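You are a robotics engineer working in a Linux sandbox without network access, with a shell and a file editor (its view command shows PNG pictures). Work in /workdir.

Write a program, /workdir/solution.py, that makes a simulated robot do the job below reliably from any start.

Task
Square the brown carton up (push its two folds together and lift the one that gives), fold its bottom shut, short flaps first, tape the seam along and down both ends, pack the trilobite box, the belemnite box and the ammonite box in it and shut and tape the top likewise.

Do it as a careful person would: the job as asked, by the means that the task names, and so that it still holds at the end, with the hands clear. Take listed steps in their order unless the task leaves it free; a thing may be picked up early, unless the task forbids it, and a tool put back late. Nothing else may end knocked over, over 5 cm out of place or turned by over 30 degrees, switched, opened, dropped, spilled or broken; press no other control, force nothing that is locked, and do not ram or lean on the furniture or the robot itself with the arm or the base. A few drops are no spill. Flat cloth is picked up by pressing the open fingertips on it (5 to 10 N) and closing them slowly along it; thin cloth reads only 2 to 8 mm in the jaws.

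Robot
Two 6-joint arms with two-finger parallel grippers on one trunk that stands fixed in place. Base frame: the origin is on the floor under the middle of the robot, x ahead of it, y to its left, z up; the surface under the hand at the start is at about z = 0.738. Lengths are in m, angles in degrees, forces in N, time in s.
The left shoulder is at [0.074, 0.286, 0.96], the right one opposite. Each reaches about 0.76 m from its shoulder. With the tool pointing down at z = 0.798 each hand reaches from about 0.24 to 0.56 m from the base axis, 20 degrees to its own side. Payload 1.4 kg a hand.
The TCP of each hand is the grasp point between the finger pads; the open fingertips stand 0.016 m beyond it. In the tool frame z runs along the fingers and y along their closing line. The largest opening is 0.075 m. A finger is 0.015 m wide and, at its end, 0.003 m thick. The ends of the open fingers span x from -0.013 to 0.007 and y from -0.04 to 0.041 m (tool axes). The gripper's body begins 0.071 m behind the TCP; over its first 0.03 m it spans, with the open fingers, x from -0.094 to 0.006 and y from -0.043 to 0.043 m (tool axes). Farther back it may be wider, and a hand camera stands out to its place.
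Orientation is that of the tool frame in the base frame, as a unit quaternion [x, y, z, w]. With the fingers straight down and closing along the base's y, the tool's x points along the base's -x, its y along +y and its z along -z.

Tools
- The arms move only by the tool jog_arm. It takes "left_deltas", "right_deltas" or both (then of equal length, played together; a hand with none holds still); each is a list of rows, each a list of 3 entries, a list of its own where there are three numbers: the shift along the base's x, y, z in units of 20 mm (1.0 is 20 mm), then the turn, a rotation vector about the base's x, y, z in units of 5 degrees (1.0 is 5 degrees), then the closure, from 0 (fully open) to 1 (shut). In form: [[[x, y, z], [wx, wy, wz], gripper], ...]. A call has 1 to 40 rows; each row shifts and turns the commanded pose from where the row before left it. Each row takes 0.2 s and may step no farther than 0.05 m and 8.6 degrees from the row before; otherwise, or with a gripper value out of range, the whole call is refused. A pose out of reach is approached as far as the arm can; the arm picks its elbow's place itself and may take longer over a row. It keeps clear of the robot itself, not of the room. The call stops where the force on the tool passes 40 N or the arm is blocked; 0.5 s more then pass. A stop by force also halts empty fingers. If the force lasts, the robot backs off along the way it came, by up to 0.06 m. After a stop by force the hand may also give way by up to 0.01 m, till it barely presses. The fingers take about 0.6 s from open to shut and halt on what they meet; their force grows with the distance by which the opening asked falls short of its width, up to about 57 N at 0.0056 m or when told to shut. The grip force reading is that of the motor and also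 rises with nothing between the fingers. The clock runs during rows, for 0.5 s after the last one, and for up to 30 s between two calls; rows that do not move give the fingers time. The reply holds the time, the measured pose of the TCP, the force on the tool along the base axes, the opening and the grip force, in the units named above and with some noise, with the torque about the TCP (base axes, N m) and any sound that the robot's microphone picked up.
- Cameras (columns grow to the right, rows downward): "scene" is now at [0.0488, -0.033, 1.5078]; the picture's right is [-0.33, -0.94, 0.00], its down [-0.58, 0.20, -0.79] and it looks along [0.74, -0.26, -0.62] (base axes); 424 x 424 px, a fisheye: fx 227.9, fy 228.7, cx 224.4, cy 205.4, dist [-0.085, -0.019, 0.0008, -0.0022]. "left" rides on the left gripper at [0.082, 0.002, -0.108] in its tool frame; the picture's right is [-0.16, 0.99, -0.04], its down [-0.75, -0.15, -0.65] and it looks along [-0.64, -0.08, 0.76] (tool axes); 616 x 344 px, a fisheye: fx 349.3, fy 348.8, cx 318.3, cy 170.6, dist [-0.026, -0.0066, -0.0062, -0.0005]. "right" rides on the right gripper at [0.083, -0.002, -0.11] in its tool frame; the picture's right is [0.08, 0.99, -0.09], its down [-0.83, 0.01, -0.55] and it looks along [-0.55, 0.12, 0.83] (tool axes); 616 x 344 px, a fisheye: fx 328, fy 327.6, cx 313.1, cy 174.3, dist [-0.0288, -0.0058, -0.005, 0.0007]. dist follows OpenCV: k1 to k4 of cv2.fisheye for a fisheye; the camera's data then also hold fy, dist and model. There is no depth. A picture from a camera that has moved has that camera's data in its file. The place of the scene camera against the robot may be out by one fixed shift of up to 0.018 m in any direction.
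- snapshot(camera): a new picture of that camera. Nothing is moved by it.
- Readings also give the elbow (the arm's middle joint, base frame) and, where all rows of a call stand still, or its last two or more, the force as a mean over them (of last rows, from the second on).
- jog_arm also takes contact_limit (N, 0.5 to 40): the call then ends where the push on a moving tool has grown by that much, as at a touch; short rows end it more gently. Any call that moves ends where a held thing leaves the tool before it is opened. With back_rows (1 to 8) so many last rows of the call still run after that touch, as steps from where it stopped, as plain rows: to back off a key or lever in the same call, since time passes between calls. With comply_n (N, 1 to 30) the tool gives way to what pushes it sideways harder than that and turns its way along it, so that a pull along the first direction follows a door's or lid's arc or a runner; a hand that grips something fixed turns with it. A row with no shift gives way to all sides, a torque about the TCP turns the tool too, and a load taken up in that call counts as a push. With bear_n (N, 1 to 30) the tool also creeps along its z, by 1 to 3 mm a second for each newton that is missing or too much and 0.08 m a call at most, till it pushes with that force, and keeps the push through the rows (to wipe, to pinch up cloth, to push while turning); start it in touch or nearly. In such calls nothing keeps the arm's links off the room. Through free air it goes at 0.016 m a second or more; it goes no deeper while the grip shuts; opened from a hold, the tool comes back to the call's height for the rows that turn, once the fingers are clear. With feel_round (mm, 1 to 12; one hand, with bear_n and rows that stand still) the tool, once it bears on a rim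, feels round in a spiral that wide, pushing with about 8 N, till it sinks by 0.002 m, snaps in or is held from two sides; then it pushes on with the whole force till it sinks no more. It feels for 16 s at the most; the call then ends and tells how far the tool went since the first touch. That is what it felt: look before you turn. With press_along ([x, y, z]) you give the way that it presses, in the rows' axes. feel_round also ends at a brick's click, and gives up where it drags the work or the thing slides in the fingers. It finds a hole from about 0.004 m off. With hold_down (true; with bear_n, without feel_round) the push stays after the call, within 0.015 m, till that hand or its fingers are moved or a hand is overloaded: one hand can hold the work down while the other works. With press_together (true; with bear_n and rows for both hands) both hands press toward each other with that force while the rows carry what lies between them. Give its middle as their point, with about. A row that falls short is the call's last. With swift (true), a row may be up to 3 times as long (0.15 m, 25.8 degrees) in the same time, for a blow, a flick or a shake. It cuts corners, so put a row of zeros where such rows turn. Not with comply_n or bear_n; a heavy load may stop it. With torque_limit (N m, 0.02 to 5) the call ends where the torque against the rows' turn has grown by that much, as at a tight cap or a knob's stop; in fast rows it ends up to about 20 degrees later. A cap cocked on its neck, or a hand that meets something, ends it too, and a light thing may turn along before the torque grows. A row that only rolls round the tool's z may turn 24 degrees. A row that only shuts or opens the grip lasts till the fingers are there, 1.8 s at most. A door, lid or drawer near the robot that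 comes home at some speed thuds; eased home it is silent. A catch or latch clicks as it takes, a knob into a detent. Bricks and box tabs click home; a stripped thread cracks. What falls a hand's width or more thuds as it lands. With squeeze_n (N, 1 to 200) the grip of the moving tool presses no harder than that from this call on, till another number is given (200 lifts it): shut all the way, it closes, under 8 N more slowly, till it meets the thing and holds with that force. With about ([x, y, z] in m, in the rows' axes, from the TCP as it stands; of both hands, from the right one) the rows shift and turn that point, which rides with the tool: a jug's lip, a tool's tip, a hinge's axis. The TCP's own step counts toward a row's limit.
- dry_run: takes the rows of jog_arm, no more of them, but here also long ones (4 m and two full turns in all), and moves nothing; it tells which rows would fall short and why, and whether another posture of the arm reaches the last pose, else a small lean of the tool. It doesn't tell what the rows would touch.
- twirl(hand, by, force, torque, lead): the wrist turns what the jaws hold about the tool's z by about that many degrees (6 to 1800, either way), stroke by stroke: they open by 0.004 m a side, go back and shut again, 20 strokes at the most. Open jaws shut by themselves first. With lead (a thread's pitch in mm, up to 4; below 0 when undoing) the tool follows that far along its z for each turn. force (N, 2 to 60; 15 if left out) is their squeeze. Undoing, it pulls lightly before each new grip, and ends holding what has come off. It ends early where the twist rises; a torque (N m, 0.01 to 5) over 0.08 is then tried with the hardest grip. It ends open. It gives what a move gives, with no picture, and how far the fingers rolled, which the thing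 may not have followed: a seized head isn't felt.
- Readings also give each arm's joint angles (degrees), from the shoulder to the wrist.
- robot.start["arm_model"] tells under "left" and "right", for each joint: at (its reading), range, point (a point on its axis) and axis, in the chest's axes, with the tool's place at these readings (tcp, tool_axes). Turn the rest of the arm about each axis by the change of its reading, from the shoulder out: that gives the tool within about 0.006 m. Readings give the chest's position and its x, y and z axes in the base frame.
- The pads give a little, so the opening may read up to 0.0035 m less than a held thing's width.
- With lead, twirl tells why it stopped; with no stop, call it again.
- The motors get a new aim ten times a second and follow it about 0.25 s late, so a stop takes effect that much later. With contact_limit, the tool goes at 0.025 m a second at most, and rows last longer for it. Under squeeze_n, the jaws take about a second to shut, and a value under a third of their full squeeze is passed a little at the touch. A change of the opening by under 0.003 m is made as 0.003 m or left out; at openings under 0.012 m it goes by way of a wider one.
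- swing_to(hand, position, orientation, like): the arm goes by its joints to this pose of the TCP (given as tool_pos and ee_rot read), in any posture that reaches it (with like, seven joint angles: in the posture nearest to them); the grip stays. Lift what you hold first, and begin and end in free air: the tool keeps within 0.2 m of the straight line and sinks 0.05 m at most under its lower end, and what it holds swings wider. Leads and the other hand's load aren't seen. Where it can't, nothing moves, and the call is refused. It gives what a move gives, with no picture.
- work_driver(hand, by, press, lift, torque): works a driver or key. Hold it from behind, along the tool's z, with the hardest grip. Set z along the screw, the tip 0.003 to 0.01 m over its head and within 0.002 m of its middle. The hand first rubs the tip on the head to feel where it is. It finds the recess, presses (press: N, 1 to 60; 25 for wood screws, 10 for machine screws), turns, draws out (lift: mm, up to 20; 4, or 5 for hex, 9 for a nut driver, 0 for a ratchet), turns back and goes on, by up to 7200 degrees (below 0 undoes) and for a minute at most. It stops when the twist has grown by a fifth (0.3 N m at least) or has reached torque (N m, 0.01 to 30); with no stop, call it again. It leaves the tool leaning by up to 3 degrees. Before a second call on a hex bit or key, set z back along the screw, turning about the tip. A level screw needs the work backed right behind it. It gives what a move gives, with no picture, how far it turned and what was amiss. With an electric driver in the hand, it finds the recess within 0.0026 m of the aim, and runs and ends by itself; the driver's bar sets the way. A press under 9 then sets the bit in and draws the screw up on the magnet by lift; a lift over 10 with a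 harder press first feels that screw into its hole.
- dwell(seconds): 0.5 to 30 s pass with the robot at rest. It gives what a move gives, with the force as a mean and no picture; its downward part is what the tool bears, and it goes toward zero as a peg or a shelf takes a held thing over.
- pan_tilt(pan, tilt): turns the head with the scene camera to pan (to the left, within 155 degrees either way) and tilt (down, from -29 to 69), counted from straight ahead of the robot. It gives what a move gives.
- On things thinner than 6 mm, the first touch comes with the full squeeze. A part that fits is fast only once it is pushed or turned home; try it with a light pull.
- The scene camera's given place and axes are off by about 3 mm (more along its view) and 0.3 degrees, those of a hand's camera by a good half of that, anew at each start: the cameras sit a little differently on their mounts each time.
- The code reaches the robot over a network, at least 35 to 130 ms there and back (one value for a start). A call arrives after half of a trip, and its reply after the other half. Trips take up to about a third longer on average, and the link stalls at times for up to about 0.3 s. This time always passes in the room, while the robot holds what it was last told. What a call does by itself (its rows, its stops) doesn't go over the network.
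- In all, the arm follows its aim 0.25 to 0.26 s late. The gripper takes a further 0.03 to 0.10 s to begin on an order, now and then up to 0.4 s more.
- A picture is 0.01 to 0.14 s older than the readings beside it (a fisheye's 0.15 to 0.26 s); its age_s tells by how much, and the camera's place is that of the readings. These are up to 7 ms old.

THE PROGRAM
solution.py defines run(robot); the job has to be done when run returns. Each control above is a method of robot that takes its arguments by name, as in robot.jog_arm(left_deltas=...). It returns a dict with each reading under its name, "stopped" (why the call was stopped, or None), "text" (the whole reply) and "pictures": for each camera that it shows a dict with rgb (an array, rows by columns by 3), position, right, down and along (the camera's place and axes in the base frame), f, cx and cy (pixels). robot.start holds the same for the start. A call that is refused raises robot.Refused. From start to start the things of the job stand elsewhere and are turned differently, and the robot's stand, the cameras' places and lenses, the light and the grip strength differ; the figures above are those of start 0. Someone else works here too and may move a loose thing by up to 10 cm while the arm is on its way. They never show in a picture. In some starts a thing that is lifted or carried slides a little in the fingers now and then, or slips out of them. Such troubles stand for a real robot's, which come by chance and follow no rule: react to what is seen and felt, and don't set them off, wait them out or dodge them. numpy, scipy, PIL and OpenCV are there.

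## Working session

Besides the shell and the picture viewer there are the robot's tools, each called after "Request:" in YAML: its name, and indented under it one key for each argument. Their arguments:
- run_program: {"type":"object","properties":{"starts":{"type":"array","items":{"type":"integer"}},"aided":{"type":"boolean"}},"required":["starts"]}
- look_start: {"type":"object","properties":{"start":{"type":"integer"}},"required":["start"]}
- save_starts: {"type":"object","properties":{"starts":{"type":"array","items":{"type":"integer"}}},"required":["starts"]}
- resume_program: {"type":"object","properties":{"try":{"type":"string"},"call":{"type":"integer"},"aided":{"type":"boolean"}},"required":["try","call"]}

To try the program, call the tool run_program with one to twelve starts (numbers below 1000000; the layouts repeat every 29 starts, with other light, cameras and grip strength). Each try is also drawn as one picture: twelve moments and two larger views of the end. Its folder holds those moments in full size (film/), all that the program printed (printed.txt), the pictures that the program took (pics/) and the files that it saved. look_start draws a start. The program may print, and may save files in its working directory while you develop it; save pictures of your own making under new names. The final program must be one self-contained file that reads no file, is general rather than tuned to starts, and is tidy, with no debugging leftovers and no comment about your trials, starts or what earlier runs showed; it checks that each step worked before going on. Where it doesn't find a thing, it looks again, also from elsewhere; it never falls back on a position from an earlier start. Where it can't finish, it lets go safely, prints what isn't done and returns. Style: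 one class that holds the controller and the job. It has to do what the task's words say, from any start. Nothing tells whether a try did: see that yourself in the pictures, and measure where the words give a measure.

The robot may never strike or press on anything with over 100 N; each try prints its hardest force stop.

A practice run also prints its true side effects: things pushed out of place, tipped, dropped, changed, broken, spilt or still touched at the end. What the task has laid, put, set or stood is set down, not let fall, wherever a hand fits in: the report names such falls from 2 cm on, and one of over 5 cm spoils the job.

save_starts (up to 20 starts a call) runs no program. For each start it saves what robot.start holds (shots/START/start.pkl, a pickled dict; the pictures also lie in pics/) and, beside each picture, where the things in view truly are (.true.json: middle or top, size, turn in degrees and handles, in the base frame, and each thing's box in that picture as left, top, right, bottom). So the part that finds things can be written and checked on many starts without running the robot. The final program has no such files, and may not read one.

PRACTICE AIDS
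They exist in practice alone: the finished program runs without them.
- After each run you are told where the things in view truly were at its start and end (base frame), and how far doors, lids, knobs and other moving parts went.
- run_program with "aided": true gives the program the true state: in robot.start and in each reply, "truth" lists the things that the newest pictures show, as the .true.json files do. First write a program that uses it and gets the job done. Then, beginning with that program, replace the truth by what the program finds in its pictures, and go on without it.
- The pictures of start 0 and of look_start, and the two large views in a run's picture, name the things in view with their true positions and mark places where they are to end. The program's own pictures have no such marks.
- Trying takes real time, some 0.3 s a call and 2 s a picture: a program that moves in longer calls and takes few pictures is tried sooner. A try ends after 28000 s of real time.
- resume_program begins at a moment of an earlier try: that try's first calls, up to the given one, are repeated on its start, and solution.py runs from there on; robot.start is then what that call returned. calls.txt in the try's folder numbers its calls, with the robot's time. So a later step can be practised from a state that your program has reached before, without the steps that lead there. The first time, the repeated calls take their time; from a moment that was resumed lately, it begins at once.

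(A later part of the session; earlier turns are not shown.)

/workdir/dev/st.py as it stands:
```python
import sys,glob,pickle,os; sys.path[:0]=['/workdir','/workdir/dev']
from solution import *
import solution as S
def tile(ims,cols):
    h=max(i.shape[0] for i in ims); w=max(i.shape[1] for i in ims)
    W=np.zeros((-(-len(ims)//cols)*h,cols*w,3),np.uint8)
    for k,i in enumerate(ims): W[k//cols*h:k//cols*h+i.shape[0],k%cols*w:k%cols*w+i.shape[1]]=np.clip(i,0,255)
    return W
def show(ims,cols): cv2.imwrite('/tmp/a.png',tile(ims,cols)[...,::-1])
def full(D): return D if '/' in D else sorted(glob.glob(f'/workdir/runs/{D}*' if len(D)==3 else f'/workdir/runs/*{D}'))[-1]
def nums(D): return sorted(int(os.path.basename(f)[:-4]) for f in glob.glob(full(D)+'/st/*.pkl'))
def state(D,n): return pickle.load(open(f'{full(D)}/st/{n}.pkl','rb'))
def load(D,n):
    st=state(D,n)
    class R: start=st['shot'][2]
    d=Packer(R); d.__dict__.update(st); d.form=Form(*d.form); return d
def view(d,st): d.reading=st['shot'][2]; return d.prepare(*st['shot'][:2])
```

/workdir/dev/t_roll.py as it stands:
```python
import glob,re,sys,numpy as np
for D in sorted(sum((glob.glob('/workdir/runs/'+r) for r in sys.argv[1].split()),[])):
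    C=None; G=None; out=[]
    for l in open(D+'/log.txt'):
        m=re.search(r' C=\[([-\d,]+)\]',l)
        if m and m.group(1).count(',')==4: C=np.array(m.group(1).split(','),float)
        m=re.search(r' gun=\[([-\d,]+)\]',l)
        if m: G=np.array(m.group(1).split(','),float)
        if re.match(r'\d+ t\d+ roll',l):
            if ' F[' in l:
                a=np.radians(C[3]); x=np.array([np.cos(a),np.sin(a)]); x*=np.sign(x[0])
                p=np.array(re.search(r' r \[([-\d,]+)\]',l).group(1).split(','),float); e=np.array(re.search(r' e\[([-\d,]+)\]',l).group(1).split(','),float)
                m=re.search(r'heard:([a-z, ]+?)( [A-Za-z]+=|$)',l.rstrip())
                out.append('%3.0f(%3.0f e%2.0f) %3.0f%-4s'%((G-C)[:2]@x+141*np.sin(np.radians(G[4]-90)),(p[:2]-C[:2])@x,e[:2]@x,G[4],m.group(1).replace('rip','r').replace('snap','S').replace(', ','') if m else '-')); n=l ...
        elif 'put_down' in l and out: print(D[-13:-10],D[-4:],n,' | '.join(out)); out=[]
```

Request:
run_program:
  starts: [2033,2034,2038,2040,2041,2043,2052,2059]
  aided: true

```text
start 2033: the program ran to its end; ended at 1028 s after 573 calls; force stops 0; side effects: none; picture: runs/094_start2033/film.png
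truly, at the start (base frame, m): brown carton middle [0.498, -0.193, 0.733], turned -107.0 degrees; trilobite box middle [0.527, 0.188, 0.756], turned -55.0 degrees; brown carton inside top [0.461, -0.181, 0.805], turned -107.0 degrees; belemnite box middle [0.475, 0.028, 0.756], turned 168.0 degrees; ammonite box middle [0.489, 0.098, 0.756], turned 160.0 degrees; brown carton left bottom flap middle [0.433, -0.141, 0.739], turned to 0.0 degrees (shut 90.0, open 0.0); brown carton front bottom flap middle [0.421, -0.169, 0.733], turned to 0.0 degrees (shut 90.0, open 0.0); brown carton back bottom flap middle [0.38, -0.303, 0.742], turned to 0.0 degrees (shut 90.0, open 0.0); brown carton right bottom flap middle [0.375, -0.333, 0.736], turned to -0.0 degrees (shut 90.0, open 0.0); brown carton left wall middle [0.507, -0.164, 0.739], turned to 2.0 degrees (shut 90.0, open 0.0); brown carton back wall middle [0.458, -0.327, 0.742], turned to 178.0 degrees (shut 90.0, open 0.0); brown carton left top flap middle [0.581, -0.186, 0.739], turned to 0.0 degrees (shut 90.0, open 0.0); brown carton front top flap middle [0.576, -0.216, 0.733], turned to 0.0 degrees (shut 90.0, open 0.0); brown carton back top flap middle [0.536, -0.35, 0.742], turned to 0.0 degrees (shut 90.0, open 0.0); loan board middle [0.501, 0.108, 0.737], turned -18.0 degrees
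truly, at the end (base frame, m): brown carton middle [0.561, -0.207, 0.779], turned -83.0 degrees; brown carton inside top [0.49, -0.216, 0.739], turned -83.0 degrees; ammonite box middle [0.514, -0.217, 0.752], turned 6.0 degrees; brown carton back top flap middle [0.455, -0.227, 0.824], turned to 90.3 degrees (shut 90.0, open 0.0); brown carton front top flap middle [0.525, -0.212, 0.824], turned to 90.3 degrees (shut 90.0, open 0.0); red tape gun middle [0.494, -0.595, 0.76], turned -1.0 degrees; brown carton left wall middle [0.478, -0.118, 0.779], turned to 87.2 degrees (shut 90.0, open 0.0); brown carton back wall middle [0.419, -0.231, 0.779], turned to 92.8 degrees (shut 90.0, open 0.0); brown carton right top flap middle [0.496, -0.285, 0.821], turned to 90.0 degrees (shut 90.0, open 0.0); brown carton back bottom flap middle [0.455, -0.227, 0.733], turned to 90.0 degrees (shut 90.0, open 0.0); brown carton front bottom flap middle [0.525, -0.212, 0.733], turned to 90.0 degrees (shut 90.0, open 0.0); brown carton right wall middle [0.502, -0.32, 0.779], turned to 87.2 degrees (shut 90.0, open 0.0); polishing cloth middle [0.603, -0.824, 0.759], its own corners [[0.588, -0.809, 0.732], [0.62, -0.918, 0.74], [0.629, -0.766, 0.784], [0.63, -0.708, 0.732]], 19% lying open; loan board middle [0.501, 0.109, 0.737], turned -18.0 degrees; carton leaflet middle [0.82, -0.28, 0.864], turned -93.0 degrees
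truly, parts that move: brown carton left bottom flap turns from 90 (shut) to 0 (open) degrees: 0 at the start, 0 to 109.5 on the way, 89.7 at the end; brown carton front bottom flap turns from 90 (shut) to 0 (open) degrees: 0 at the start, -0.8 to 90.4 on the way, 90 at the end; brown carton back bottom flap turns from 90 (shut) to 0 (open) degrees: 0 at the start, -6.3 to 90.4 on the way, 90 at the end; brown carton right bottom flap turns from 90 (shut) to 0 (open) degrees: -0 at the start, -0 to 115.9 on the way, 89.7 at the end; brown carton left wall turns from 90 (shut) to 0 (open) degrees: 2 at the start, 2 to 135 on the way, 87.2 at the end; brown carton back wall turns from 90 (shut) to 0 (open) degrees: 178 at the start, 45 to 178 on the way, 92.8 at the end; brown carton left top flap turns from 90 (shut) to 0 (open) degrees: 0 at the start, 0 to 111 on the way, 90 at the end; brown carton front top flap turns from 90 (shut) to 0 (open) degrees: 0 at the start, -3.7 to 90.3 on the way, 90.3 at the end

start 2034: the program ran to its end; ended at 115 s after 75 calls; force stops 0; side effects: none; picture: runs/094_start2034/film.png
truly, at the start (base frame, m): brown carton middle [0.479, -0.183, 0.732], turned -72.0 degrees; trilobite box middle [0.557, 0.085, 0.755], turned -36.0 degrees; brown carton inside top [0.442, -0.195, 0.804], turned -72.0 degrees; belemnite box middle [0.585, 0.156, 0.755], turned 132.0 degrees; ammonite box middle [0.5, 0.021, 0.755], turned -113.0 degrees; brown carton left bottom flap middle [0.396, -0.178, 0.739], turned to 0.0 degrees (shut 90.0, open 0.0); brown carton front bottom flap middle [0.402, -0.208, 0.732], turned to 0.0 degrees (shut 90.0, open 0.0); brown carton left wall middle [0.47, -0.154, 0.739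], turned to 2.0 degrees (shut 90.0, open 0.0); brown carton left top flap middle [0.544, -0.131, 0.739], turned to 0.0 degrees (shut 90.0, open 0.0); brown carton back bottom flap middle [0.445, -0.341, 0.741], turned to 0.0 degrees (shut 90.0, open 0.0); brown carton front top flap middle [0.557, -0.158, 0.732], turned to 0.0 degrees (shut 90.0, open 0.0); brown carton back wall middle [0.522, -0.316, 0.741], turned to 178.0 degrees (shut 90.0, open 0.0); brown carton back top flap middle [0.6, -0.291, 0.741], turned to 0.0 degrees (shut 90.0, open 0.0); loan board middle [0.55, 0.093, 0.736], turned -25.0 degrees
truly, at the end (base frame, m): brown carton middle [0.479, -0.183, 0.732], turned -72.0 degrees; trilobite box middle [0.557, 0.085, 0.755], turned -36.0 degrees; brown carton inside top [0.442, -0.195, 0.804], turned -72.0 degrees; belemnite box middle [0.585, 0.156, 0.755], turned 132.0 degrees; ammonite box middle [0.5, 0.021, 0.755], turned -113.0 degrees; red tape gun middle [0.581, -0.545, 0.759], turned 20.0 degrees; brown carton right bottom flap middle [0.458, -0.369, 0.735], turned to -0.0 degrees (shut 90.0, open 0.0); brown carton right wall middle [0.532, -0.345, 0.735], turned to 2.0 degrees (shut 90.0, open 0.0); brown carton back bottom flap middle [0.445, -0.341, 0.741], turned to 0.0 degrees (shut 90.0, open 0.0); brown carton back wall middle [0.522, -0.316, 0.741], turned to 178.0 degrees (shut 90.0, open 0.0); brown carton right top flap middle [0.605, -0.321, 0.735], turned to -0.0 degrees (shut 90.0, open 0.0); polishing cloth middle [0.704, -0.824, 0.758], its own corners [[0.688, -0.811, 0.731], [0.733, -0.915, 0.739], [0.723, -0.763, 0.783], [0.717, -0.705, 0.731]], 19% lying open; brown carton back top flap middle [0.6, -0.291,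 0.741], turned to 0.0 degrees (shut 90.0, open 0.0); brown carton front bottom flap middle [0.402, -0.208, 0.732], turned to 0.0 degrees (shut 90.0, open 0.0); brown carton front top flap middle [0.557, -0.158, 0.732], turned to 0.0 degrees (shut 90.0, open 0.0); brown carton left bottom flap middle [0.396, -0.178, 0.739], turned to 0.0 degrees (shut 90.0, open 0.0)
truly, parts that move: brown carton left bottom flap turns from 90 (shut) to 0 (open) degrees: 0 at the start, 0 to 0 on the way, 0 at the end; brown carton front bottom flap turns from 90 (shut) to 0 (open) degrees: 0 at the start, 0 to 0 on the way, 0 at the end; brown carton left wall turns from 90 (shut) to 0 (open) degrees: 2 at the start, 2 to 2 on the way, 2 at the end; brown carton left top flap turns from 90 (shut) to 0 (open) degrees: 0 at the start, 0 to 0 on the way, 0 at the end; brown carton back bottom flap turns from 90 (shut) to 0 (open) degrees: 0 at the start, 0 to 0 on the way, 0 at the end; brown carton front top flap turns from 90 (shut) to 0 (open) degrees: 0 at the start, 0 to 0 on the way, 0 at the end; brown carton back wall turns from 90 (shut) to 0 (open) degrees: 178 at the start, 178 to 178 on the way, 178 at the end; brown carton back top flap turns from 90 (shut) to 0 (open) degrees: 0 at the start, 0 to 0 on the way, 0 at the end

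start 2038: the program ran to its end; ended at 922 s after 510 calls; force stops 0; side effects: none; picture: runs/094_start2038/film.png
truly, at the start (base frame, m): brown carton middle [0.375, -0.118, 0.742], turned -67.0 degrees; trilobite box middle [0.467, 0.108, 0.769], turned 96.0 degrees; brown carton inside top [0.339, -0.133, 0.814], turned -67.0 degrees; belemnite box middle [0.4, 0.119, 0.769], turned 92.0 degrees; ammonite box middle [0.32, 0.118, 0.769], turned 94.0 degrees; loan board middle [0.398, 0.111, 0.747], turned -87.0 degrees; brown carton left bottom flap middle [0.292, -0.12, 0.749], turned to 0.0 degrees (shut 90.0, open 0.0); brown carton front bottom flap middle [0.3, -0.149, 0.742], turned to 0.0 degrees (shut 90.0, open 0.0); brown carton left wall middle [0.364, -0.09, 0.749], turned to 2.0 degrees (shut 90.0, open 0.0); brown carton left top flap middle [0.435, -0.06, 0.749], turned to 0.0 degrees (shut 90.0, open 0.0); brown carton back bottom flap middle [0.354, -0.278, 0.751], turned to 0.0 degrees (shut 90.0, open 0.0); brown carton front top flap middle [0.451, -0.087, 0.742], turned to 0.0 degrees (shut 90.0, open 0.0); brown carton back wall middle [0.429, -0.247, 0.751], turned to 178.0 degrees (shut 90.0, open 0.0); brown carton back top flap middle [0.504, -0.216, 0.751], turned to 0.0 degrees (shut 90.0, open 0.0); red tape gun middle [0.401, -0.507, 0.77], turned 23.0 degrees
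truly, at the end (base frame, m): belemnite box middle [0.499, -0.261, 0.767], turned 6.0 degrees; ammonite box middle [0.484, -0.196, 0.763], turned -174.0 degrees; brown carton left top flap middle [0.459, -0.128, 0.83], turned to 90.0 degrees (shut 90.0, open 0.0); brown carton back top flap middle [0.429, -0.2, 0.833], turned to 90.3 degrees (shut 90.0, open 0.0); brown carton front top flap middle [0.5, -0.188, 0.833], turned to 90.3 degrees (shut 90.0, open 0.0); red tape gun middle [0.401, -0.507, 0.77], turned 23.0 degrees; brown carton left wall middle [0.455, -0.093, 0.788], turned to 87.7 degrees (shut 90.0, open 0.0); brown carton back wall middle [0.393, -0.203, 0.788], turned to 92.3 degrees (shut 90.0, open 0.0); brown carton right top flap middle [0.469, -0.26, 0.83], turned to 90.0 degrees (shut 90.0, open 0.0); brown carton back bottom flap middle [0.429, -0.2, 0.742], turned to 90.0 degrees (shut 90.0, open 0.0); brown carton right wall middle [0.474, -0.295, 0.788], turned to 87.7 degrees (shut 90.0, open 0.0); loan board middle [0.397, 0.111, 0.747], turned -87.0 degrees; carton leaflet middle [0.726, -0.266, 0.873], turned -73.0 degrees; polishing cloth middle [0.542, -0.793, 0.768], its own corners [[0.526, -0.778, 0.742], [0.566, -0.884, 0.749], [0.564, -0.733, 0.793], [0.561, -0.674, 0.741]], 19% lying open
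truly, parts that move: brown carton left bottom flap turns from 90 (shut) to 0 (open) degrees: 0 at the start, 0 to 108.4 on the way, 89.7 at the end; brown carton front bottom flap turns from 90 (shut) to 0 (open) degrees: 0 at the start, 0 to 90.4 on the way, 90 at the end; brown carton left wall turns from 90 (shut) to 0 (open) degrees: 2 at the start, 2 to 135 on the way, 87.7 at the end; brown carton left top flap turns from 90 (shut) to 0 (open) degrees: 0 at the start, 0 to 111.1 on the way, 90 at the end; brown carton back bottom flap turns from 90 (shut) to 0 (open) degrees: 0 at the start, -5.2 to 90.4 on the way, 90 at the end; brown carton front top flap turns from 90 (shut) to 0 (open) degrees: 0 at the start, -2 to 90.4 on the way, 90.3 at the end; brown carton back wall turns from 90 (shut) to 0 (open) degrees: 178 at the start, 45 to 178 on the way, 92.3 at the end; brown carton back top flap turns from 90 (shut) to 0 (open) degrees: 0 at the start, -7.6 to 90.4 on the way, 90.3 at the end

start 2040: the program ran to its end; ended at 445 s after 239 calls; force stops 0; side effects: loan back bottom is still touched; loan front bottom is still touched; picture: runs/094_start2040/film.png
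truly, at the start (base frame, m): brown carton middle [0.409, -0.191, 0.743], turned -77.0 degrees; trilobite box middle [0.61, 0.071, 0.767], turned -76.0 degrees; brown carton inside top [0.37, -0.2, 0.814], turned -77.0 degrees; belemnite box middle [0.465, 0.027, 0.767], turned -174.0 degrees; ammonite box middle [0.545, 0.059, 0.767], turned 107.0 degrees; brown carton left bottom flap middle [0.327, -0.179, 0.749], turned to 0.0 degrees (shut 90.0, open 0.0); brown carton front bottom flap middle [0.33, -0.21, 0.743], turned to 0.0 degrees (shut 90.0, open 0.0); brown carton left wall middle [0.402, -0.162, 0.749], turned to 2.0 degrees (shut 90.0, open 0.0); brown carton back bottom flap middle [0.362, -0.346, 0.752], turned to 0.0 degrees (shut 90.0, open 0.0); brown carton left top flap middle [0.477, -0.144, 0.749], turned to 0.0 degrees (shut 90.0, open 0.0); brown carton back wall middle [0.441, -0.327, 0.752], turned to 178.0 degrees (shut 90.0, open 0.0); brown carton front top flap middle [0.488, -0.172, 0.743], turned to 0.0 degrees (shut 90.0, open 0.0); brown carton back top flap middle [0.52, -0.309, 0.752], turned to 0.0 degrees (shut 90.0, open 0.0); loan board middle [0.545, 0.059, 0.747], turned -69.0 degrees
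truly, at the end (base frame, m): brown carton middle [0.524, -0.207, 0.857], turned 102.0 degrees; trilobite box middle [0.61, 0.071, 0.767], turned -76.0 degrees; brown carton inside top [0.454, -0.222, 0.897], turned 102.0 degrees; belemnite box middle [0.465, 0.027, 0.767], turned -174.0 degrees; ammonite box middle [0.545, 0.059, 0.767], turned 107.0 degrees; brown carton right wall middle [0.433, -0.121, 0.857], turned to 88.8 degrees (shut 90.0, open 0.0); brown carton front bottom flap middle [0.489, -0.214, 0.903], turned to 90.3 degrees (shut 90.0, open 0.0); brown carton back bottom flap middle [0.418, -0.227, 0.903], turned to 90.3 degrees (shut 90.0, open 0.0); red tape gun middle [0.571, -0.709, 0.768], turned 131.0 degrees; brown carton back wall middle [0.383, -0.234, 0.857], turned to 91.2 degrees (shut 90.0, open 0.0); polishing cloth middle [0.517, -0.846, 0.766], its own corners [[0.501, -0.823, 0.743], [0.525, -0.935, 0.751], [0.611, -0.903, 0.745], [0.546, -0.725, 0.742]], 22% lying open; brown carton left bottom flap middle [0.468, -0.285, 0.899], turned to 90.0 degrees (shut 90.0, open 0.0); brown carton right top flap middle [0.433, -0.121, 0.78], turned to 0.0 degrees (shut 90.0, open 0.0); brown carton front top flap middle [0.524, -0.207, 0.776], turned to 0.3 degrees (shut 90.0, open 0.0); brown carton back top flap middle [0.383, -0.234, 0.776], turned to -0.1 degrees (shut 90.0, open 0.0); brown carton left wall middle [0.474, -0.32, 0.857], turned to 88.8 degrees (shut 90.0, open 0.0)
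truly, parts that move: brown carton left bottom flap turns from 90 (shut) to 0 (open) degrees: 0 at the start, 0 to 112 on the way, 90 at the end; brown carton front bottom flap turns from 90 (shut) to 0 (open) degrees: 0 at the start, 0 to 90.4 on the way, 90.3 at the end; brown carton left wall turns from 90 (shut) to 0 (open) degrees: 2 at the start, 2 to 135 on the way, 88.8 at the end; brown carton back bottom flap turns from 90 (shut) to 0 (open) degrees: 0 at the start, -12.1 to 90.4 on the way, 90.3 at the end; brown carton left top flap turns from 90 (shut) to 0 (open) degrees: 0 at the start, 0 to 1.4 on the way, 1.4 at the end; brown carton back wall turns from 90 (shut) to 0 (open) degrees: 178 at the start, 45 to 178 on the way, 91.2 at the end; brown carton front top flap turns from 90 (shut) to 0 (open) degrees: 0 at the start, -2.3 to 2.2 on the way, 0.3 at the end; brown carton back top flap turns from 90 (shut) to 0 (open) degrees: 0 at the start, -0.1 to 4.2 on the way, -0.1 at the end

start 2041: the program ran to its end; ended at 332 s after 176 calls; force stops 0; side effects: loan back bottom is still touched; loan front bottom is still touched; picture: runs/094_start2041/film.png
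truly, at the start (base frame, m): brown carton middle [0.416, -0.108, 0.735], turned -110.0 degrees; trilobite box middle [0.287, 0.093, 0.76], turned -77.0 degrees; brown carton inside top [0.379, -0.094, 0.806], turned -110.0 degrees; belemnite box middle [0.367, 0.122, 0.76], turned -37.0 degrees; ammonite box middle [0.451, 0.127, 0.76], turned -83.0 degrees; loan board middle [0.373, 0.118, 0.739], turned 104.0 degrees; brown carton back bottom flap middle [0.291, -0.211, 0.743], turned to 0.0 degrees (shut 90.0, open 0.0); brown carton front bottom flap middle [0.34, -0.08, 0.735], turned to 0.0 degrees (shut 90.0, open 0.0); brown carton left bottom flap middle [0.354, -0.053, 0.741], turned to 0.0 degrees (shut 90.0, open 0.0); brown carton back wall middle [0.368, -0.239, 0.743], turned to 178.0 degrees (shut 90.0, open 0.0); brown carton left wall middle [0.426, -0.08, 0.741], turned to 2.0 degrees (shut 90.0, open 0.0); brown carton back top flap middle [0.444, -0.267, 0.743], turned to 0.0 degrees (shut 90.0, open 0.0); brown carton front top flap middle [0.492, -0.136, 0.735], turned to 0.0 degrees (shut 90.0, open 0.0); brown carton left top flap middle [0.499, -0.106, 0.741], turned to 0.0 degrees (shut 90.0, open 0.0)
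truly, at the end (base frame, m): brown carton middle [0.385, -0.212, 0.849], turned -78.0 degrees; trilobite box middle [0.287, 0.093, 0.76], turned -77.0 degrees; brown carton inside top [0.455, -0.196, 0.889], turned -78.0 degrees; belemnite box middle [0.367, 0.122, 0.76], turned -37.0 degrees; ammonite box middle [0.451, 0.127, 0.76], turned -83.0 degrees; brown carton left bottom flap middle [0.44, -0.135, 0.891], turned to 90.0 degrees (shut 90.0, open 0.0); brown carton left wall middle [0.434, -0.1, 0.849], turned to 87.5 degrees (shut 90.0, open 0.0); brown carton front bottom flap middle [0.42, -0.204, 0.895], turned to 90.3 degrees (shut 90.0, open 0.0); brown carton back bottom flap middle [0.492, -0.194, 0.895], turned to 90.3 degrees (shut 90.0, open 0.0); brown carton back wall middle [0.527, -0.187, 0.849], turned to 92.5 degrees (shut 90.0, open 0.0); brown carton right bottom flap middle [0.471, -0.264, 0.891], turned to 90.0 degrees (shut 90.0, open 0.0); brown carton left top flap middle [0.434, -0.1, 0.772], turned to 0.0 degrees (shut 90.0, open 0.0); brown carton back top flap middle [0.526, -0.187, 0.768], turned to 1.3 degrees (shut 90.0, open 0.0); brown carton front top flap middle [0.385, -0.212, 0.768], turned to 0.2 degrees (shut 90.0, open 0.0); brown carton right wall middle [0.478, -0.299, 0.849], turned to 87.5 degrees (shut 90.0, open 0.0); loan board middle [0.373, 0.118, 0.739], turned 104.0 degrees
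truly, parts that move: brown carton back bottom flap turns from 90 (shut) to 0 (open) degrees: 0 at the start, -12.4 to 90.4 on the way, 90.3 at the end; brown carton front bottom flap turns from 90 (shut) to 0 (open) degrees: 0 at the start, -0.1 to 90.3 on the way, 90.3 at the end; brown carton left bottom flap turns from 90 (shut) to 0 (open) degrees: 0 at the start, 0 to 112.7 on the way, 90 at the end; brown carton back wall turns from 90 (shut) to 0 (open) degrees: 178 at the start, 45 to 178 on the way, 92.5 at the end; brown carton left wall turns from 90 (shut) to 0 (open) degrees: 2 at the start, 2 to 135 on the way, 87.5 at the end; brown carton back top flap turns from 90 (shut) to 0 (open) degrees: 0 at the start, 0 to 3.7 on the way, 1.3 at the end; brown carton front top flap turns from 90 (shut) to 0 (open) degrees: 0 at the start, -2.2 to 2 on the way, 0.2 at the end; brown carton left top flap turns from 90 (shut) to 0 (open) degrees: 0 at the start, 0 to 0 on the way, 0 at the end

start 2043: the program ran to its end; ended at 986 s after 561 calls; force stops 0; side effects: none; picture: runs/094_start2043/film.png
truly, at the start (base frame, m): brown carton middle [0.389, -0.067, 0.736], turned -70.0 degrees; trilobite box middle [0.534, 0.29, 0.761], turned -26.0 degrees; brown carton inside top [0.352, -0.081, 0.808], turned -70.0 degrees; belemnite box middle [0.507, 0.12, 0.761], turned 46.0 degrees; ammonite box middle [0.51, 0.222, 0.761], turned -8.0 degrees; brown carton left bottom flap middle [0.306, -0.065, 0.743], turned to 0.0 degrees (shut 90.0, open 0.0); brown carton front bottom flap middle [0.312, -0.095, 0.736], turned to 0.0 degrees (shut 90.0, open 0.0); brown carton left wall middle [0.379, -0.039, 0.743], turned to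 2.0 degrees (shut 90.0, open 0.0); brown carton back bottom flap middle [0.36, -0.226, 0.745], turned to 0.0 degrees (shut 90.0, open 0.0); brown carton left top flap middle [0.451, -0.012, 0.743], turned to 0.0 degrees (shut 90.0, open 0.0); brown carton back wall middle [0.437, -0.199, 0.745], turned to 178.0 degrees (shut 90.0, open 0.0); brown carton front top flap middle [0.465, -0.039, 0.736], turned to 0.0 degrees (shut 90.0, open 0.0); brown carton back top flap middle [0.513, -0.171, 0.745], turned to 0.0 degrees (shut 90.0, open 0.0)
truly, at the end (base frame, m): brown carton middle [0.528, -0.182, 0.782], turned -82.0 degrees; ammonite box middle [0.478, -0.196, 0.757], turned -172.0 degrees; brown carton left top flap middle [0.45, -0.129, 0.824], turned to 90.0 degrees (shut 90.0, open 0.0); brown carton front top flap middle [0.493, -0.187, 0.827], turned to 90.3 degrees (shut 90.0, open 0.0); brown carton back top flap middle [0.422, -0.203, 0.827], turned to 90.3 degrees (shut 90.0, open 0.0); red tape gun middle [0.481, -0.422, 0.763], turned 0.0 degrees; brown carton left wall middle [0.443, -0.094, 0.782], turned to 87.3 degrees (shut 90.0, open 0.0); brown carton right top flap middle [0.465, -0.261, 0.824], turned to 90.0 degrees (shut 90.0, open 0.0); brown carton back wall middle [0.387, -0.208, 0.782], turned to 92.7 degrees (shut 90.0, open 0.0); brown carton right wall middle [0.472, -0.296, 0.782], turned to 87.3 degrees (shut 90.0, open 0.0); brown carton front bottom flap middle [0.493, -0.187, 0.736], turned to 90.0 degrees (shut 90.0, open 0.0); brown carton back bottom flap middle [0.422, -0.203, 0.736], turned to 90.0 degrees (shut 90.0, open 0.0); brown carton right bottom flap middle [0.465, -0.261, 0.74], turned to 89.7 degrees (shut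 90.0, open 0.0); carton leaflet middle [0.731, -0.059, 0.867], turned -87.0 degrees; polishing cloth middle [0.568, -0.716, 0.762], its own corners [[0.553, -0.701, 0.735], [0.588, -0.809, 0.743], [0.593, -0.657, 0.787], [0.593, -0.599, 0.735]], 19% lying open; loan board middle [0.517, 0.202, 0.74], turned -11.0 degrees
truly, parts that move: brown carton left bottom flap turns from 90 (shut) to 0 (open) degrees: 0 at the start, 0 to 110.7 on the way, 89.7 at the end; brown carton front bottom flap turns from 90 (shut) to 0 (open) degrees: 0 at the start, 0 to 90.4 on the way, 90 at the end; brown carton left wall turns from 90 (shut) to 0 (open) degrees: 2 at the start, 2 to 135 on the way, 87.3 at the end; brown carton back bottom flap turns from 90 (shut) to 0 (open) degrees: 0 at the start, -5.2 to 90.4 on the way, 90 at the end; brown carton left top flap turns from 90 (shut) to 0 (open) degrees: 0 at the start, 0 to 108.9 on the way, 90 at the end; brown carton back wall turns from 90 (shut) to 0 (open) degrees: 178 at the start, 45 to 178 on the way, 92.7 at the end; brown carton front top flap turns from 90 (shut) to 0 (open) degrees: 0 at the start, -3.3 to 90.4 on the way, 90.3 at the end; brown carton back top flap turns from 90 (shut) to 0 (open) degrees: 0 at the start, -7.9 to 90.4 on the way, 90.3 at the end

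start 2052: the program ran to its end; ended at 1008 s after 553 calls; force stops 0; side effects: none; picture: runs/094_start2052/film.png
truly, at the start (base frame, m): brown carton middle [0.497, -0.268, 0.749], turned -67.0 degrees; trilobite box middle [0.589, -0.002, 0.773], turned 7.0 degrees; brown carton inside top [0.461, -0.283, 0.821], turned -67.0 degrees; belemnite box middle [0.587, -0.079, 0.773], turned -4.0 degrees; ammonite box middle [0.586, 0.095, 0.773], turned 169.0 degrees; brown carton left bottom flap middle [0.414, -0.27, 0.756], turned to 0.0 degrees (shut 90.0, open 0.0); brown carton front bottom flap middle [0.423, -0.3, 0.749], turned to 0.0 degrees (shut 90.0, open 0.0); brown carton left wall middle [0.486, -0.24, 0.756], turned to 2.0 degrees (shut 90.0, open 0.0); brown carton back bottom flap middle [0.477, -0.428, 0.758], turned to 0.0 degrees (shut 90.0, open 0.0); brown carton left top flap middle [0.557, -0.21, 0.756], turned to 0.0 degrees (shut 90.0, open 0.0); brown carton front top flap middle [0.572, -0.236, 0.749], turned to 0.0 degrees (shut 90.0, open 0.0); brown carton back wall middle [0.552, -0.396, 0.758], turned to 178.0 degrees (shut 90.0, open 0.0); brown carton back top flap middle [0.627, -0.365, 0.758], turned to 0.0 degrees (shut 90.0, open 0.0)
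truly, at the end (base frame, m): brown carton middle [0.539, -0.229, 0.795], turned -80.0 degrees; ammonite box middle [0.481, -0.245, 0.77], turned 9.0 degrees; red tape gun middle [0.498, -0.643, 0.777], turned -13.0 degrees; brown carton back top flap middle [0.433, -0.252, 0.841], turned to 90.3 degrees (shut 90.0, open 0.0); brown carton front top flap middle [0.503, -0.235, 0.841], turned to 90.3 degrees (shut 90.0, open 0.0); brown carton left wall middle [0.451, -0.143, 0.795], turned to 88.3 degrees (shut 90.0, open 0.0); brown carton back wall middle [0.398, -0.258, 0.795], turned to 91.7 degrees (shut 90.0, open 0.0); brown carton right top flap middle [0.479, -0.309, 0.837], turned to 90.0 degrees (shut 90.0, open 0.0); brown carton back bottom flap middle [0.433, -0.252, 0.749], turned to 90.0 degrees (shut 90.0, open 0.0); brown carton right wall middle [0.486, -0.344, 0.795], turned to 88.3 degrees (shut 90.0, open 0.0); brown carton right bottom flap middle [0.479, -0.309, 0.753], turned to 89.7 degrees (shut 90.0, open 0.0); loan board middle [0.593, 0.008, 0.754], turned -177.0 degrees; polishing cloth middle [0.6, -0.895, 0.775], its own corners [[0.585, -0.88, 0.749], [0.62, -0.988, 0.756], [0.625, -0.836, 0.8], [0.624, -0.778, 0.749]], 19% lying open; carton leaflet middle [0.817, -0.257, 0.88], turned -84.0 degrees
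truly, parts that move: brown carton left bottom flap turns from 90 (shut) to 0 (open) degrees: 0 at the start, 0 to 112.8 on the way, 89.7 at the end; brown carton front bottom flap turns from 90 (shut) to 0 (open) degrees: 0 at the start, 0 to 90.4 on the way, 90 at the end; brown carton left wall turns from 90 (shut) to 0 (open) degrees: 2 at the start, 2 to 135 on the way, 88.3 at the end; brown carton back bottom flap turns from 90 (shut) to 0 (open) degrees: 0 at the start, -10.5 to 90.4 on the way, 90 at the end; brown carton left top flap turns from 90 (shut) to 0 (open) degrees: 0 at the start, 0 to 108.9 on the way, 90 at the end; brown carton front top flap turns from 90 (shut) to 0 (open) degrees: 0 at the start, -3.2 to 90.4 on the way, 90.3 at the end; brown carton back wall turns from 90 (shut) to 0 (open) degrees: 178 at the start, 45 to 178 on the way, 91.7 at the end; brown carton back top flap turns from 90 (shut) to 0 (open) degrees: 0 at the start, -1.4 to 90.4 on the way, 90.3 at the end

start 2059: the program ran to its end; ended at 991 s after 540 calls; force stops 0; side effects: none; picture: runs/094_start2059/film.png
truly, at the start (base frame, m): brown carton middle [0.427, -0.273, 0.74], turned -99.0 degrees; trilobite box middle [0.584, 0.052, 0.765], turned -33.0 degrees; brown carton inside top [0.387, -0.267, 0.811], turned -99.0 degrees; belemnite box middle [0.483, -0.1, 0.765], turned -117.0 degrees; ammonite box middle [0.539, -0.035, 0.765], turned 148.0 degrees; brown carton left bottom flap middle [0.355, -0.231, 0.746], turned to 0.0 degrees (shut 90.0, open 0.0); brown carton front bottom flap middle [0.346, -0.26, 0.74], turned to 0.0 degrees (shut 90.0, open 0.0); brown carton left wall middle [0.431, -0.243, 0.746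], turned to 2.0 degrees (shut 90.0, open 0.0); brown carton back bottom flap middle [0.325, -0.399, 0.748], turned to 0.0 degrees (shut 90.0, open 0.0); brown carton back wall middle [0.405, -0.411, 0.748], turned to 178.0 degrees (shut 90.0, open 0.0); brown carton left top flap middle [0.508, -0.255, 0.746], turned to 0.0 degrees (shut 90.0, open 0.0); brown carton front top flap middle [0.507, -0.285, 0.74], turned to 0.0 degrees (shut 90.0, open 0.0); brown carton back top flap middle [0.486, -0.423, 0.748], turned to 0.0 degrees (shut 90.0, open 0.0); loan board middle [0.533, -0.029, 0.744], turned 153.0 degrees
truly, at the end (base frame, m): brown carton middle [0.498, -0.267, 0.785], turned -83.0 degrees; ammonite box middle [0.449, -0.277, 0.76], turned -175.0 degrees; brown carton left top flap middle [0.42, -0.211, 0.827], turned to 90.0 degrees (shut 90.0, open 0.0); brown carton front top flap middle [0.462, -0.271, 0.831], turned to 90.3 degrees (shut 90.0, open 0.0); brown carton back top flap middle [0.391, -0.283, 0.831], turned to 90.3 degrees (shut 90.0, open 0.0); red tape gun middle [0.445, -0.637, 0.767], turned -1.0 degrees; brown carton left wall middle [0.415, -0.176, 0.785], turned to 88.5 degrees (shut 90.0, open 0.0); brown carton back wall middle [0.356, -0.287, 0.785], turned to 91.5 degrees (shut 90.0, open 0.0); brown carton right top flap middle [0.433, -0.343, 0.827], turned to 90.0 degrees (shut 90.0, open 0.0); brown carton back bottom flap middle [0.391, -0.283, 0.74], turned to 90.0 degrees (shut 90.0, open 0.0); brown carton right wall middle [0.438, -0.378, 0.785], turned to 88.5 degrees (shut 90.0, open 0.0); brown carton right bottom flap middle [0.433, -0.343, 0.743], turned to 89.7 degrees (shut 90.0, open 0.0); loan board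 middle [0.534, -0.03, 0.744], turned 153.0 degrees; polishing cloth middle [0.543, -0.927, 0.765], its own corners [[0.529, -0.911, 0.739], [0.558, -1.021, 0.746], [0.571, -0.87, 0.79], [0.574, -0.811, 0.739]], 19% lying open; carton leaflet middle [0.804, -0.303, 0.87], turned -101.0 degrees
truly, parts that move: brown carton left bottom flap turns from 90 (shut) to 0 (open) degrees: 0 at the start, -0.4 to 106.5 on the way, 89.7 at the end; brown carton front bottom flap turns from 90 (shut) to 0 (open) degrees: 0 at the start, -0.2 to 90.3 on the way, 90 at the end; brown carton left wall turns from 90 (shut) to 0 (open) degrees: 2 at the start, 2 to 135 on the way, 88.5 at the end; brown carton back bottom flap turns from 90 (shut) to 0 (open) degrees: 0 at the start, -8.3 to 90.4 on the way, 90 at the end; brown carton back wall turns from 90 (shut) to 0 (open) degrees: 178 at the start, 45 to 178 on the way, 91.5 at the end; brown carton left top flap turns from 90 (shut) to 0 (open) degrees: 0 at the start, 0 to 105.5 on the way, 90 at the end; brown carton front top flap turns from 90 (shut) to 0 (open) degrees: 0 at the start, -3.5 to 90.4 on the way, 90.3 at the end; brown carton back top flap turns from 90 (shut) to 0 (open) degrees: 0 at the start, -9.4 to 90.4 on the way, 90.3 at the end
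```

```bash
cd /workdir; dev/sum 094; python3 dev/t_roll.py '094*' | cut -c5-
```

```text
094_start2033 L3 t1027 [30 82 94 143 250 259 271 315 364 413 466 557 DONE] err [-1. -2.] flanks=17 picks=12
    185:seen mv37 q0.92 err[2,-2]1; 511:seen mv28 q0.87 err[3,-2]1
094_start2034 L4 t115 [30] err  move_gur:gun-9
    TROUBLE the tape gun can't be picked up
094_start2038 L8 t920 [30 71 83 131 225 234 246 286 327 353 402 493 DONE] err [-1.  0.] flanks=9 picks=11
    173:seen mv32 q0.97 err[-2,2]-1; tape17/0.33; 440:seen mv27 q0.91 err[0,0]-1
094_start2040 L10 t445 [30 90 102 150] err [2. 2.] flanks=6 2priseF=1 stands=1 shorts=2 longs=2 strips=1 hoverr:MAR-18
    182:jaws<let_go reach; 198:seen mv55 q0.92 err[6,1]-2; 219:travel<lay_strip STOP  row 5 (right hand): the held thing left the tool; the commanded ; 219:thud; TROUBLE the arm's way is blocked
094_start2041 L11 t332 [30 79 91 139] err [ 2. -1.] flanks=3 stands=1 shorts=2 longs=2 hoverr:sta-18 hoverr:arm-21
    50:seen mv45 q0.94 err[3,-1]nan; 150:thud; 150:roll<tape_wall STOP  row 1 (right hand): the held thing left the tool; the commanded ; 166:travel<hover reach; 170:travel<hover reach; 174:travel<hover reach; TROUBLE the arm's way is blocked
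094_start2043 L13 t984 [65 105 117 165 262 271 283 323 363 402 451 545 DONE] err [4. 1.] flanks=9 picks=12
    207:seen mv50 q0.95 err[12,-1]0; 496:seen mv35 q0.83 err[8,1]0
094_start2052 L22 t1007 [30 79 91 139 239 264 265 307 344 382 431 536 DONE] err [4. 3.] flanks=15 stands=1 picks=12
    183:seen mv30 q0.90 err[7,4]-1; tape17/0.23
094_start2059 L0 t989 [30 71 83 131 228 237 249 289 342 381 429 523 DONE] err [3. 2.] flanks=9 picks=13 shovel:sta-9
    73:seen mv5 q0.92 err[13,2]-2; 175:seen mv26 q0.97 err[6,1]1
2033 167   3(  0 e-2)  92-    |  -6( -5 e-2)  91r    | -12(-10 e-4)  91r    |   0(  2 e 1)  91r    |  -4( -4 e-1)  91rr  
2033 237   6(  0 e-1)  92-    |   3( -2 e-4)  91r    |   4( -3 e-4)  91r    |   4( -2 e-2)  91r    |   5( -1 e-1)  92rr  
2033 490   6(  0 e-1)  92r    |   7(  1 e 0)  92rSr  |   7(  2 e-1)  92r    |  -1( -4 e-4)  91r    |  -1( -3 e-3)  91rr  
2033 544   7(  1 e-1)  92r    |   6(  1 e 0)  92rSr  |   5( -0 e-1)  92rr   |   3( -1 e-1)  92r    |   6( -1 e 1)  93rr  
2038 156   1( -3 e-1)  92-    |  -9(-10 e-0)  92r    |  -9( -9 e-6)  91r    |   6(  3 e 5)  93r    |   7(  4 e 8)  94rr  
2038 212  -2( -4 e-1)  92-    |  -3( -6 e-7)  91r    | -10(-11 e-2)  92r    |  -1( -6 e-4)  92r    |   0( -3 e-5)  92rr  
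2038 424   5( -1 e 1)  93r    |   7(  2 e 2)  93rSr  |   7(  2 e 3)  93r    |  -7(-12 e-10)  90r    |   6(  2 e-5)  91rr  
2038 480  12(  2 e 1)  93r    |   8( -1 e-0)  93Sr   |   5( -2 e-2)  92r    |   2( -5 e-6)  91r    |   7(  1 e-2)  92rr  
2040 174   4(  3 e-1)  92-    |  -1( -0 e-4)  91r    |  -3( -2 e-5)  91r    |   5(  4 e 1)  92r    |  -1( -2 e-3)  92rrr 
2043 191  -6( -7 e 4)  93-    |  -1( -5 e-10)  91r    |  -5( -8 e-5)  92r    |   5(  1 e-3)  92r    |   5(  3 e-3)  92rr  
2043 249  -9(-11 e 1)  93-    |  -3( -5 e-8)  91r    |  -6( -7 e-6)  91rr   |   6(  1 e-2)  92r    |   6(  2 e-3)  92rrr 
2043 475   9(  4 e-3)  92r    |  10(  6 e-2)  92Sr   |  12(  6 e-2)  93r    |   3( -1 e-7)  91r    |   7(  2 e-5)  92rr  
2043 532  12(  4 e-0)  93r    |  12(  5 e-0)  93Sr   |  10(  4 e-1)  93r    |   0( -5 e-10)  91r    |   8(  3 e-7)  92rrr 
2052 165  -3(  1 e 3)  92-    | -12( -5 e 2)  91r    |  -5( -1 e-2)  91r    |  -2(  2 e-2)  90r    |   3(  4 e-1)  91rr  
2052 225  -2(  1 e 4)  92-    |   3(  3 e-5)  90r    |  -5( -1 e-1)  90rr   |   5(  5 e-1)  91r    |   5(  4 e-0)  91rr  
2052 455   7(  6 e 2)  92r    |   6(  6 e 4)  92Sr   |   6(  7 e 4)  92r    |  -0( -2 e-5)  90r    |   6(  5 e-2)  91rr  
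2052 522   6(  6 e 2)  92r    |   6(  8 e 3)  91Sr   |   6(  7 e 2)  91r    |   0( -1 e-7)  90r    |   6(  4 e-3)  90rrr 
2059 157   0(  2 e-2)  92-    |   3(  4 e-2)  92r    |   2(  4 e-3)  92r    |  -3( -1 e-5)  91r    |   1(  1 e-4)  92rr  
2059 214   6(  3 e-2)  93-    |   3(  1 e-7)  92r    |   0(  1 e-7)  91r    |   7(  5 e-1)  92r    |   1( -1 e-5)  92rr  
2059 453   6(  3 e-0)  93r    |   6(  5 e 1)  93Sr   |   6(  4 e-0)  93r    |  -4( -7 e-10)  91r    |   9(  5 e-4)  92rr  
2059 509   1(  3 e 0)  92r    |   1(  4 e 0)  92rSr  |  -0(  4 e 0)  92r    |  -4( -1 e-4)  91r    |  -3( -1 e-5)  91rr  
```

```bash
cd /workdir && Q=s/x/x/ W=200 dev/lr 094_start2034 31 48 'SWING'; echo; Q=s/x/x/ W=200 dev/lr 094_start2040 217 232 'SWING|settle'; echo; Q=s/x/x/ W=200 dev/lr 094_start2041 146 166 'SWING|settle'
```

```text
31 t63 travel<hover r [561,-584,839] e[-2,1,-1] w68 q[-35,58,53,56,83,112] 
 note 0.86870706 1
34 t67 take_gun<move_gun r [530,-596,761] e[-3,-3,5] w68 q[-45,72,56,46,54,113] NEAR {'r:gun': -8} gun=[566,-563,763,14,5]
35 t68 settle<pick_up r [535,-596,762] e[1,-4,6] w68 q[-44,73,54,46,54,113] NEAR {'r:gun': -8} gun=[567,-561,763,16,6]
36 t69 settle<pick_up r [535,-597,763] e[2,-4,7] w68 q[-44,73,54,46,53,113] NEAR {'r:gun': -8} gun=[568,-560,763,17,6]
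37 t70 jaws<pick_up r [535,-596,763] e[2,-4,7] w54 q[-44,73,54,46,53,113] NEAR {'r:gun': -53} gun=[568,-560,763,18,6]
38 t71 jaws<pick_up r [536,-596,763] e[2,-4,7] w68 q[-44,73,54,46,53,113] NEAR {'r:gun': -8} gun=[569,-560,763,18,6]
39 t72 pick_up<take_gun r [542,-584,818] e[2,4,-3] w68 q[-44,64,55,54,53,113] gun=[572,-560,759,15,0]
40 t74 travel<hover r [567,-582,837] e[2,5,-3] w68 q[-35,59,52,55,80,114] 
 note 0.88878095 1
43 t78 take_gun<move_gun r [536,-597,764] e[0,-5,8] w68 q[-44,73,53,47,54,113] NEAR {'r:gun': -8} gun=[571,-559,762,17,5]
44 t79 settle<pick_up r [538,-595,761] e[1,-3,6] w68 q[-44,74,53,46,54,113] NEAR {'r:gun': -8} gun=[571,-559,763,17,6]
45 t80 settle<pick_up r [538,-595,761] e[1,-3,6] w68 q[-44,74,53,46,54,113] NEAR {'r:gun': -8}
46 t81 jaws<pick_up r [538,-595,761] e[1,-2,5] w54 q[-44,74,53,46,53,113] NEAR {'r:gun': -53} gun=[572,-558,763,18,6]
47 t82 jaws<pick_up r [538,-595,761] e[1,-2,5] w69 q[-44,74,53,46,53,113] NEAR {'r:gun': -8}
48 t83 pick_up<take_gun r [544,-586,820] e[2,2,-1] w69 q[-44,65,53,55,53,113] gun=[573,-559,759,15,0]

217 t405 take_gun r [388,-672,785] e[1,2,-6] w22 q[-62,49,84,36,67,107] gun=[428,-649,803,11,0]
219 t416 travel r [504,-409,1075] e[0,4,-3] w22 q[-26,-5,107,12,57,-17] gun=[489,-429,1035,71,90]
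 # 220 scene gun=[489,-429,1035,59,90]
 seen [453,-221] 12 moved 3 q0.92 err[0,1]0
 STOP row 5 (right hand): the held thing left the tool; the commanded pose is now the measured one thud
225 t422 let_go<roll r [512,-382,1070] e[0,-2,2] q[-21,-9,120,-5,60,-16] C=[454,-220,857,-168,90]
226 t423 jaws<let_go r [511,-381,1068] e[0,-1,0] w75 q[-21,-9,120,-4,60,-16] 
 note 0.0 0.0 1
229 t429 travel<rest r [106,-568,989] e[-1,-2,-1] w75 q[-83,-6,104,64,90,-4] 
 note 0.39702243 0.5894109 -1
231 t436 travel<hover r [525,-748,777] e[-43,23,-71] w68 q[-44,77,26,52,82,-116] NEAR {'r:MARGIN': -18} gun=[566,-710,768,133,176] clo=[517,-846,766,0,0]

146 t285 take_gun r [457,-641,778] e[1,1,-5] w22 q[-52,56,72,44,67,108] gun=[492,-609,797,21,1]
148 t295 travel r [512,-389,1069] e[-1,2,-1] w22 q[-21,-2,107,12,60,-15] gun=[498,-410,1031,47,91]
 # 149 scene gun=[499,-411,1032,26,92]
 seen [461,-199] 14 moved 3 q0.89 err[4,1]2
150 t297 roll<tape_wall r [506,-328,854] e[14,-3,11] w23 q[-15,-3,120,-4,64,-14] heard:thud gun=[499,-371,885,77,91]
 STOP row 1 (right hand): the held thing left the tool; the commanded pose is now the measured one 
156 t304 jaws<let_go r [524,-354,1042] e[0,-1,-1] w74 q[-15,-4,120,-6,64,-14] 
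 note 0.0 0.0 1
159 t309 travel<rest r [107,-566,989] e[0,-1,-1] w74 q[-80,-7,106,65,91,-1] 
 note 0.34368357 0.26872522 1
161 t311 travel<rest r [35,-567,990] e[-1,2,0] w74 q[-96,-7,105,66,91,-1] 
 note 0.28718737 0.27097762 1
163 t316 travel<rest r [324,-345,989] e[-2,2,-1] w74 q[-9,-7,106,66,91,0] 
 note 0.3556746 0.66753507 -1
166 t321 travel<hover r [236,-116,993] e[27,-74,150] w67 q[56,6,93,82,98,-18] right hand out of reach,:row 15 (row 15: the arm would meet the other arm; short by 0 NEAR {'r:MARGIN': 0, 'r:stand': -17,
```

```bash
cd /workdir && cat > dev/pic.py <<'E'
"""pic.py RUN n n .. : saved pictures"""
from st import *
I=[]
for a in sys.argv[1:]:
    if '_' in a: D=glob.glob(f'/workdir/runs/{a}*')[0]; continue
    f=glob.glob(f'{D}/v{[n for n in nums(D) if n>=int(a)][0]:03d}_*.png')[0]; im=cv2.imread(f)[...,::-1]; print(f[-14:],end=' ')
    I.append(cv2.resize(im[60:360,50:410],None,fx=1.3,fy=1.3,interpolation=cv2.INTER_CUBIC) if 'scene' in f else cv2.resize(im,None,fx=.76,fy=.76))
show(I,min(len(I),3))
E
ls runs/094_start2041/v1[5-7]* | sed 's/.*\///' | tr '\n' ' '; dev/py dev/pic.py 094_start2041 158 161 094_start2040 226
```

```text
v158_right.png v160_scene.png v162_scene.png v164_scene.png v158_right.png v162_scene.png v228_right.png 
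```

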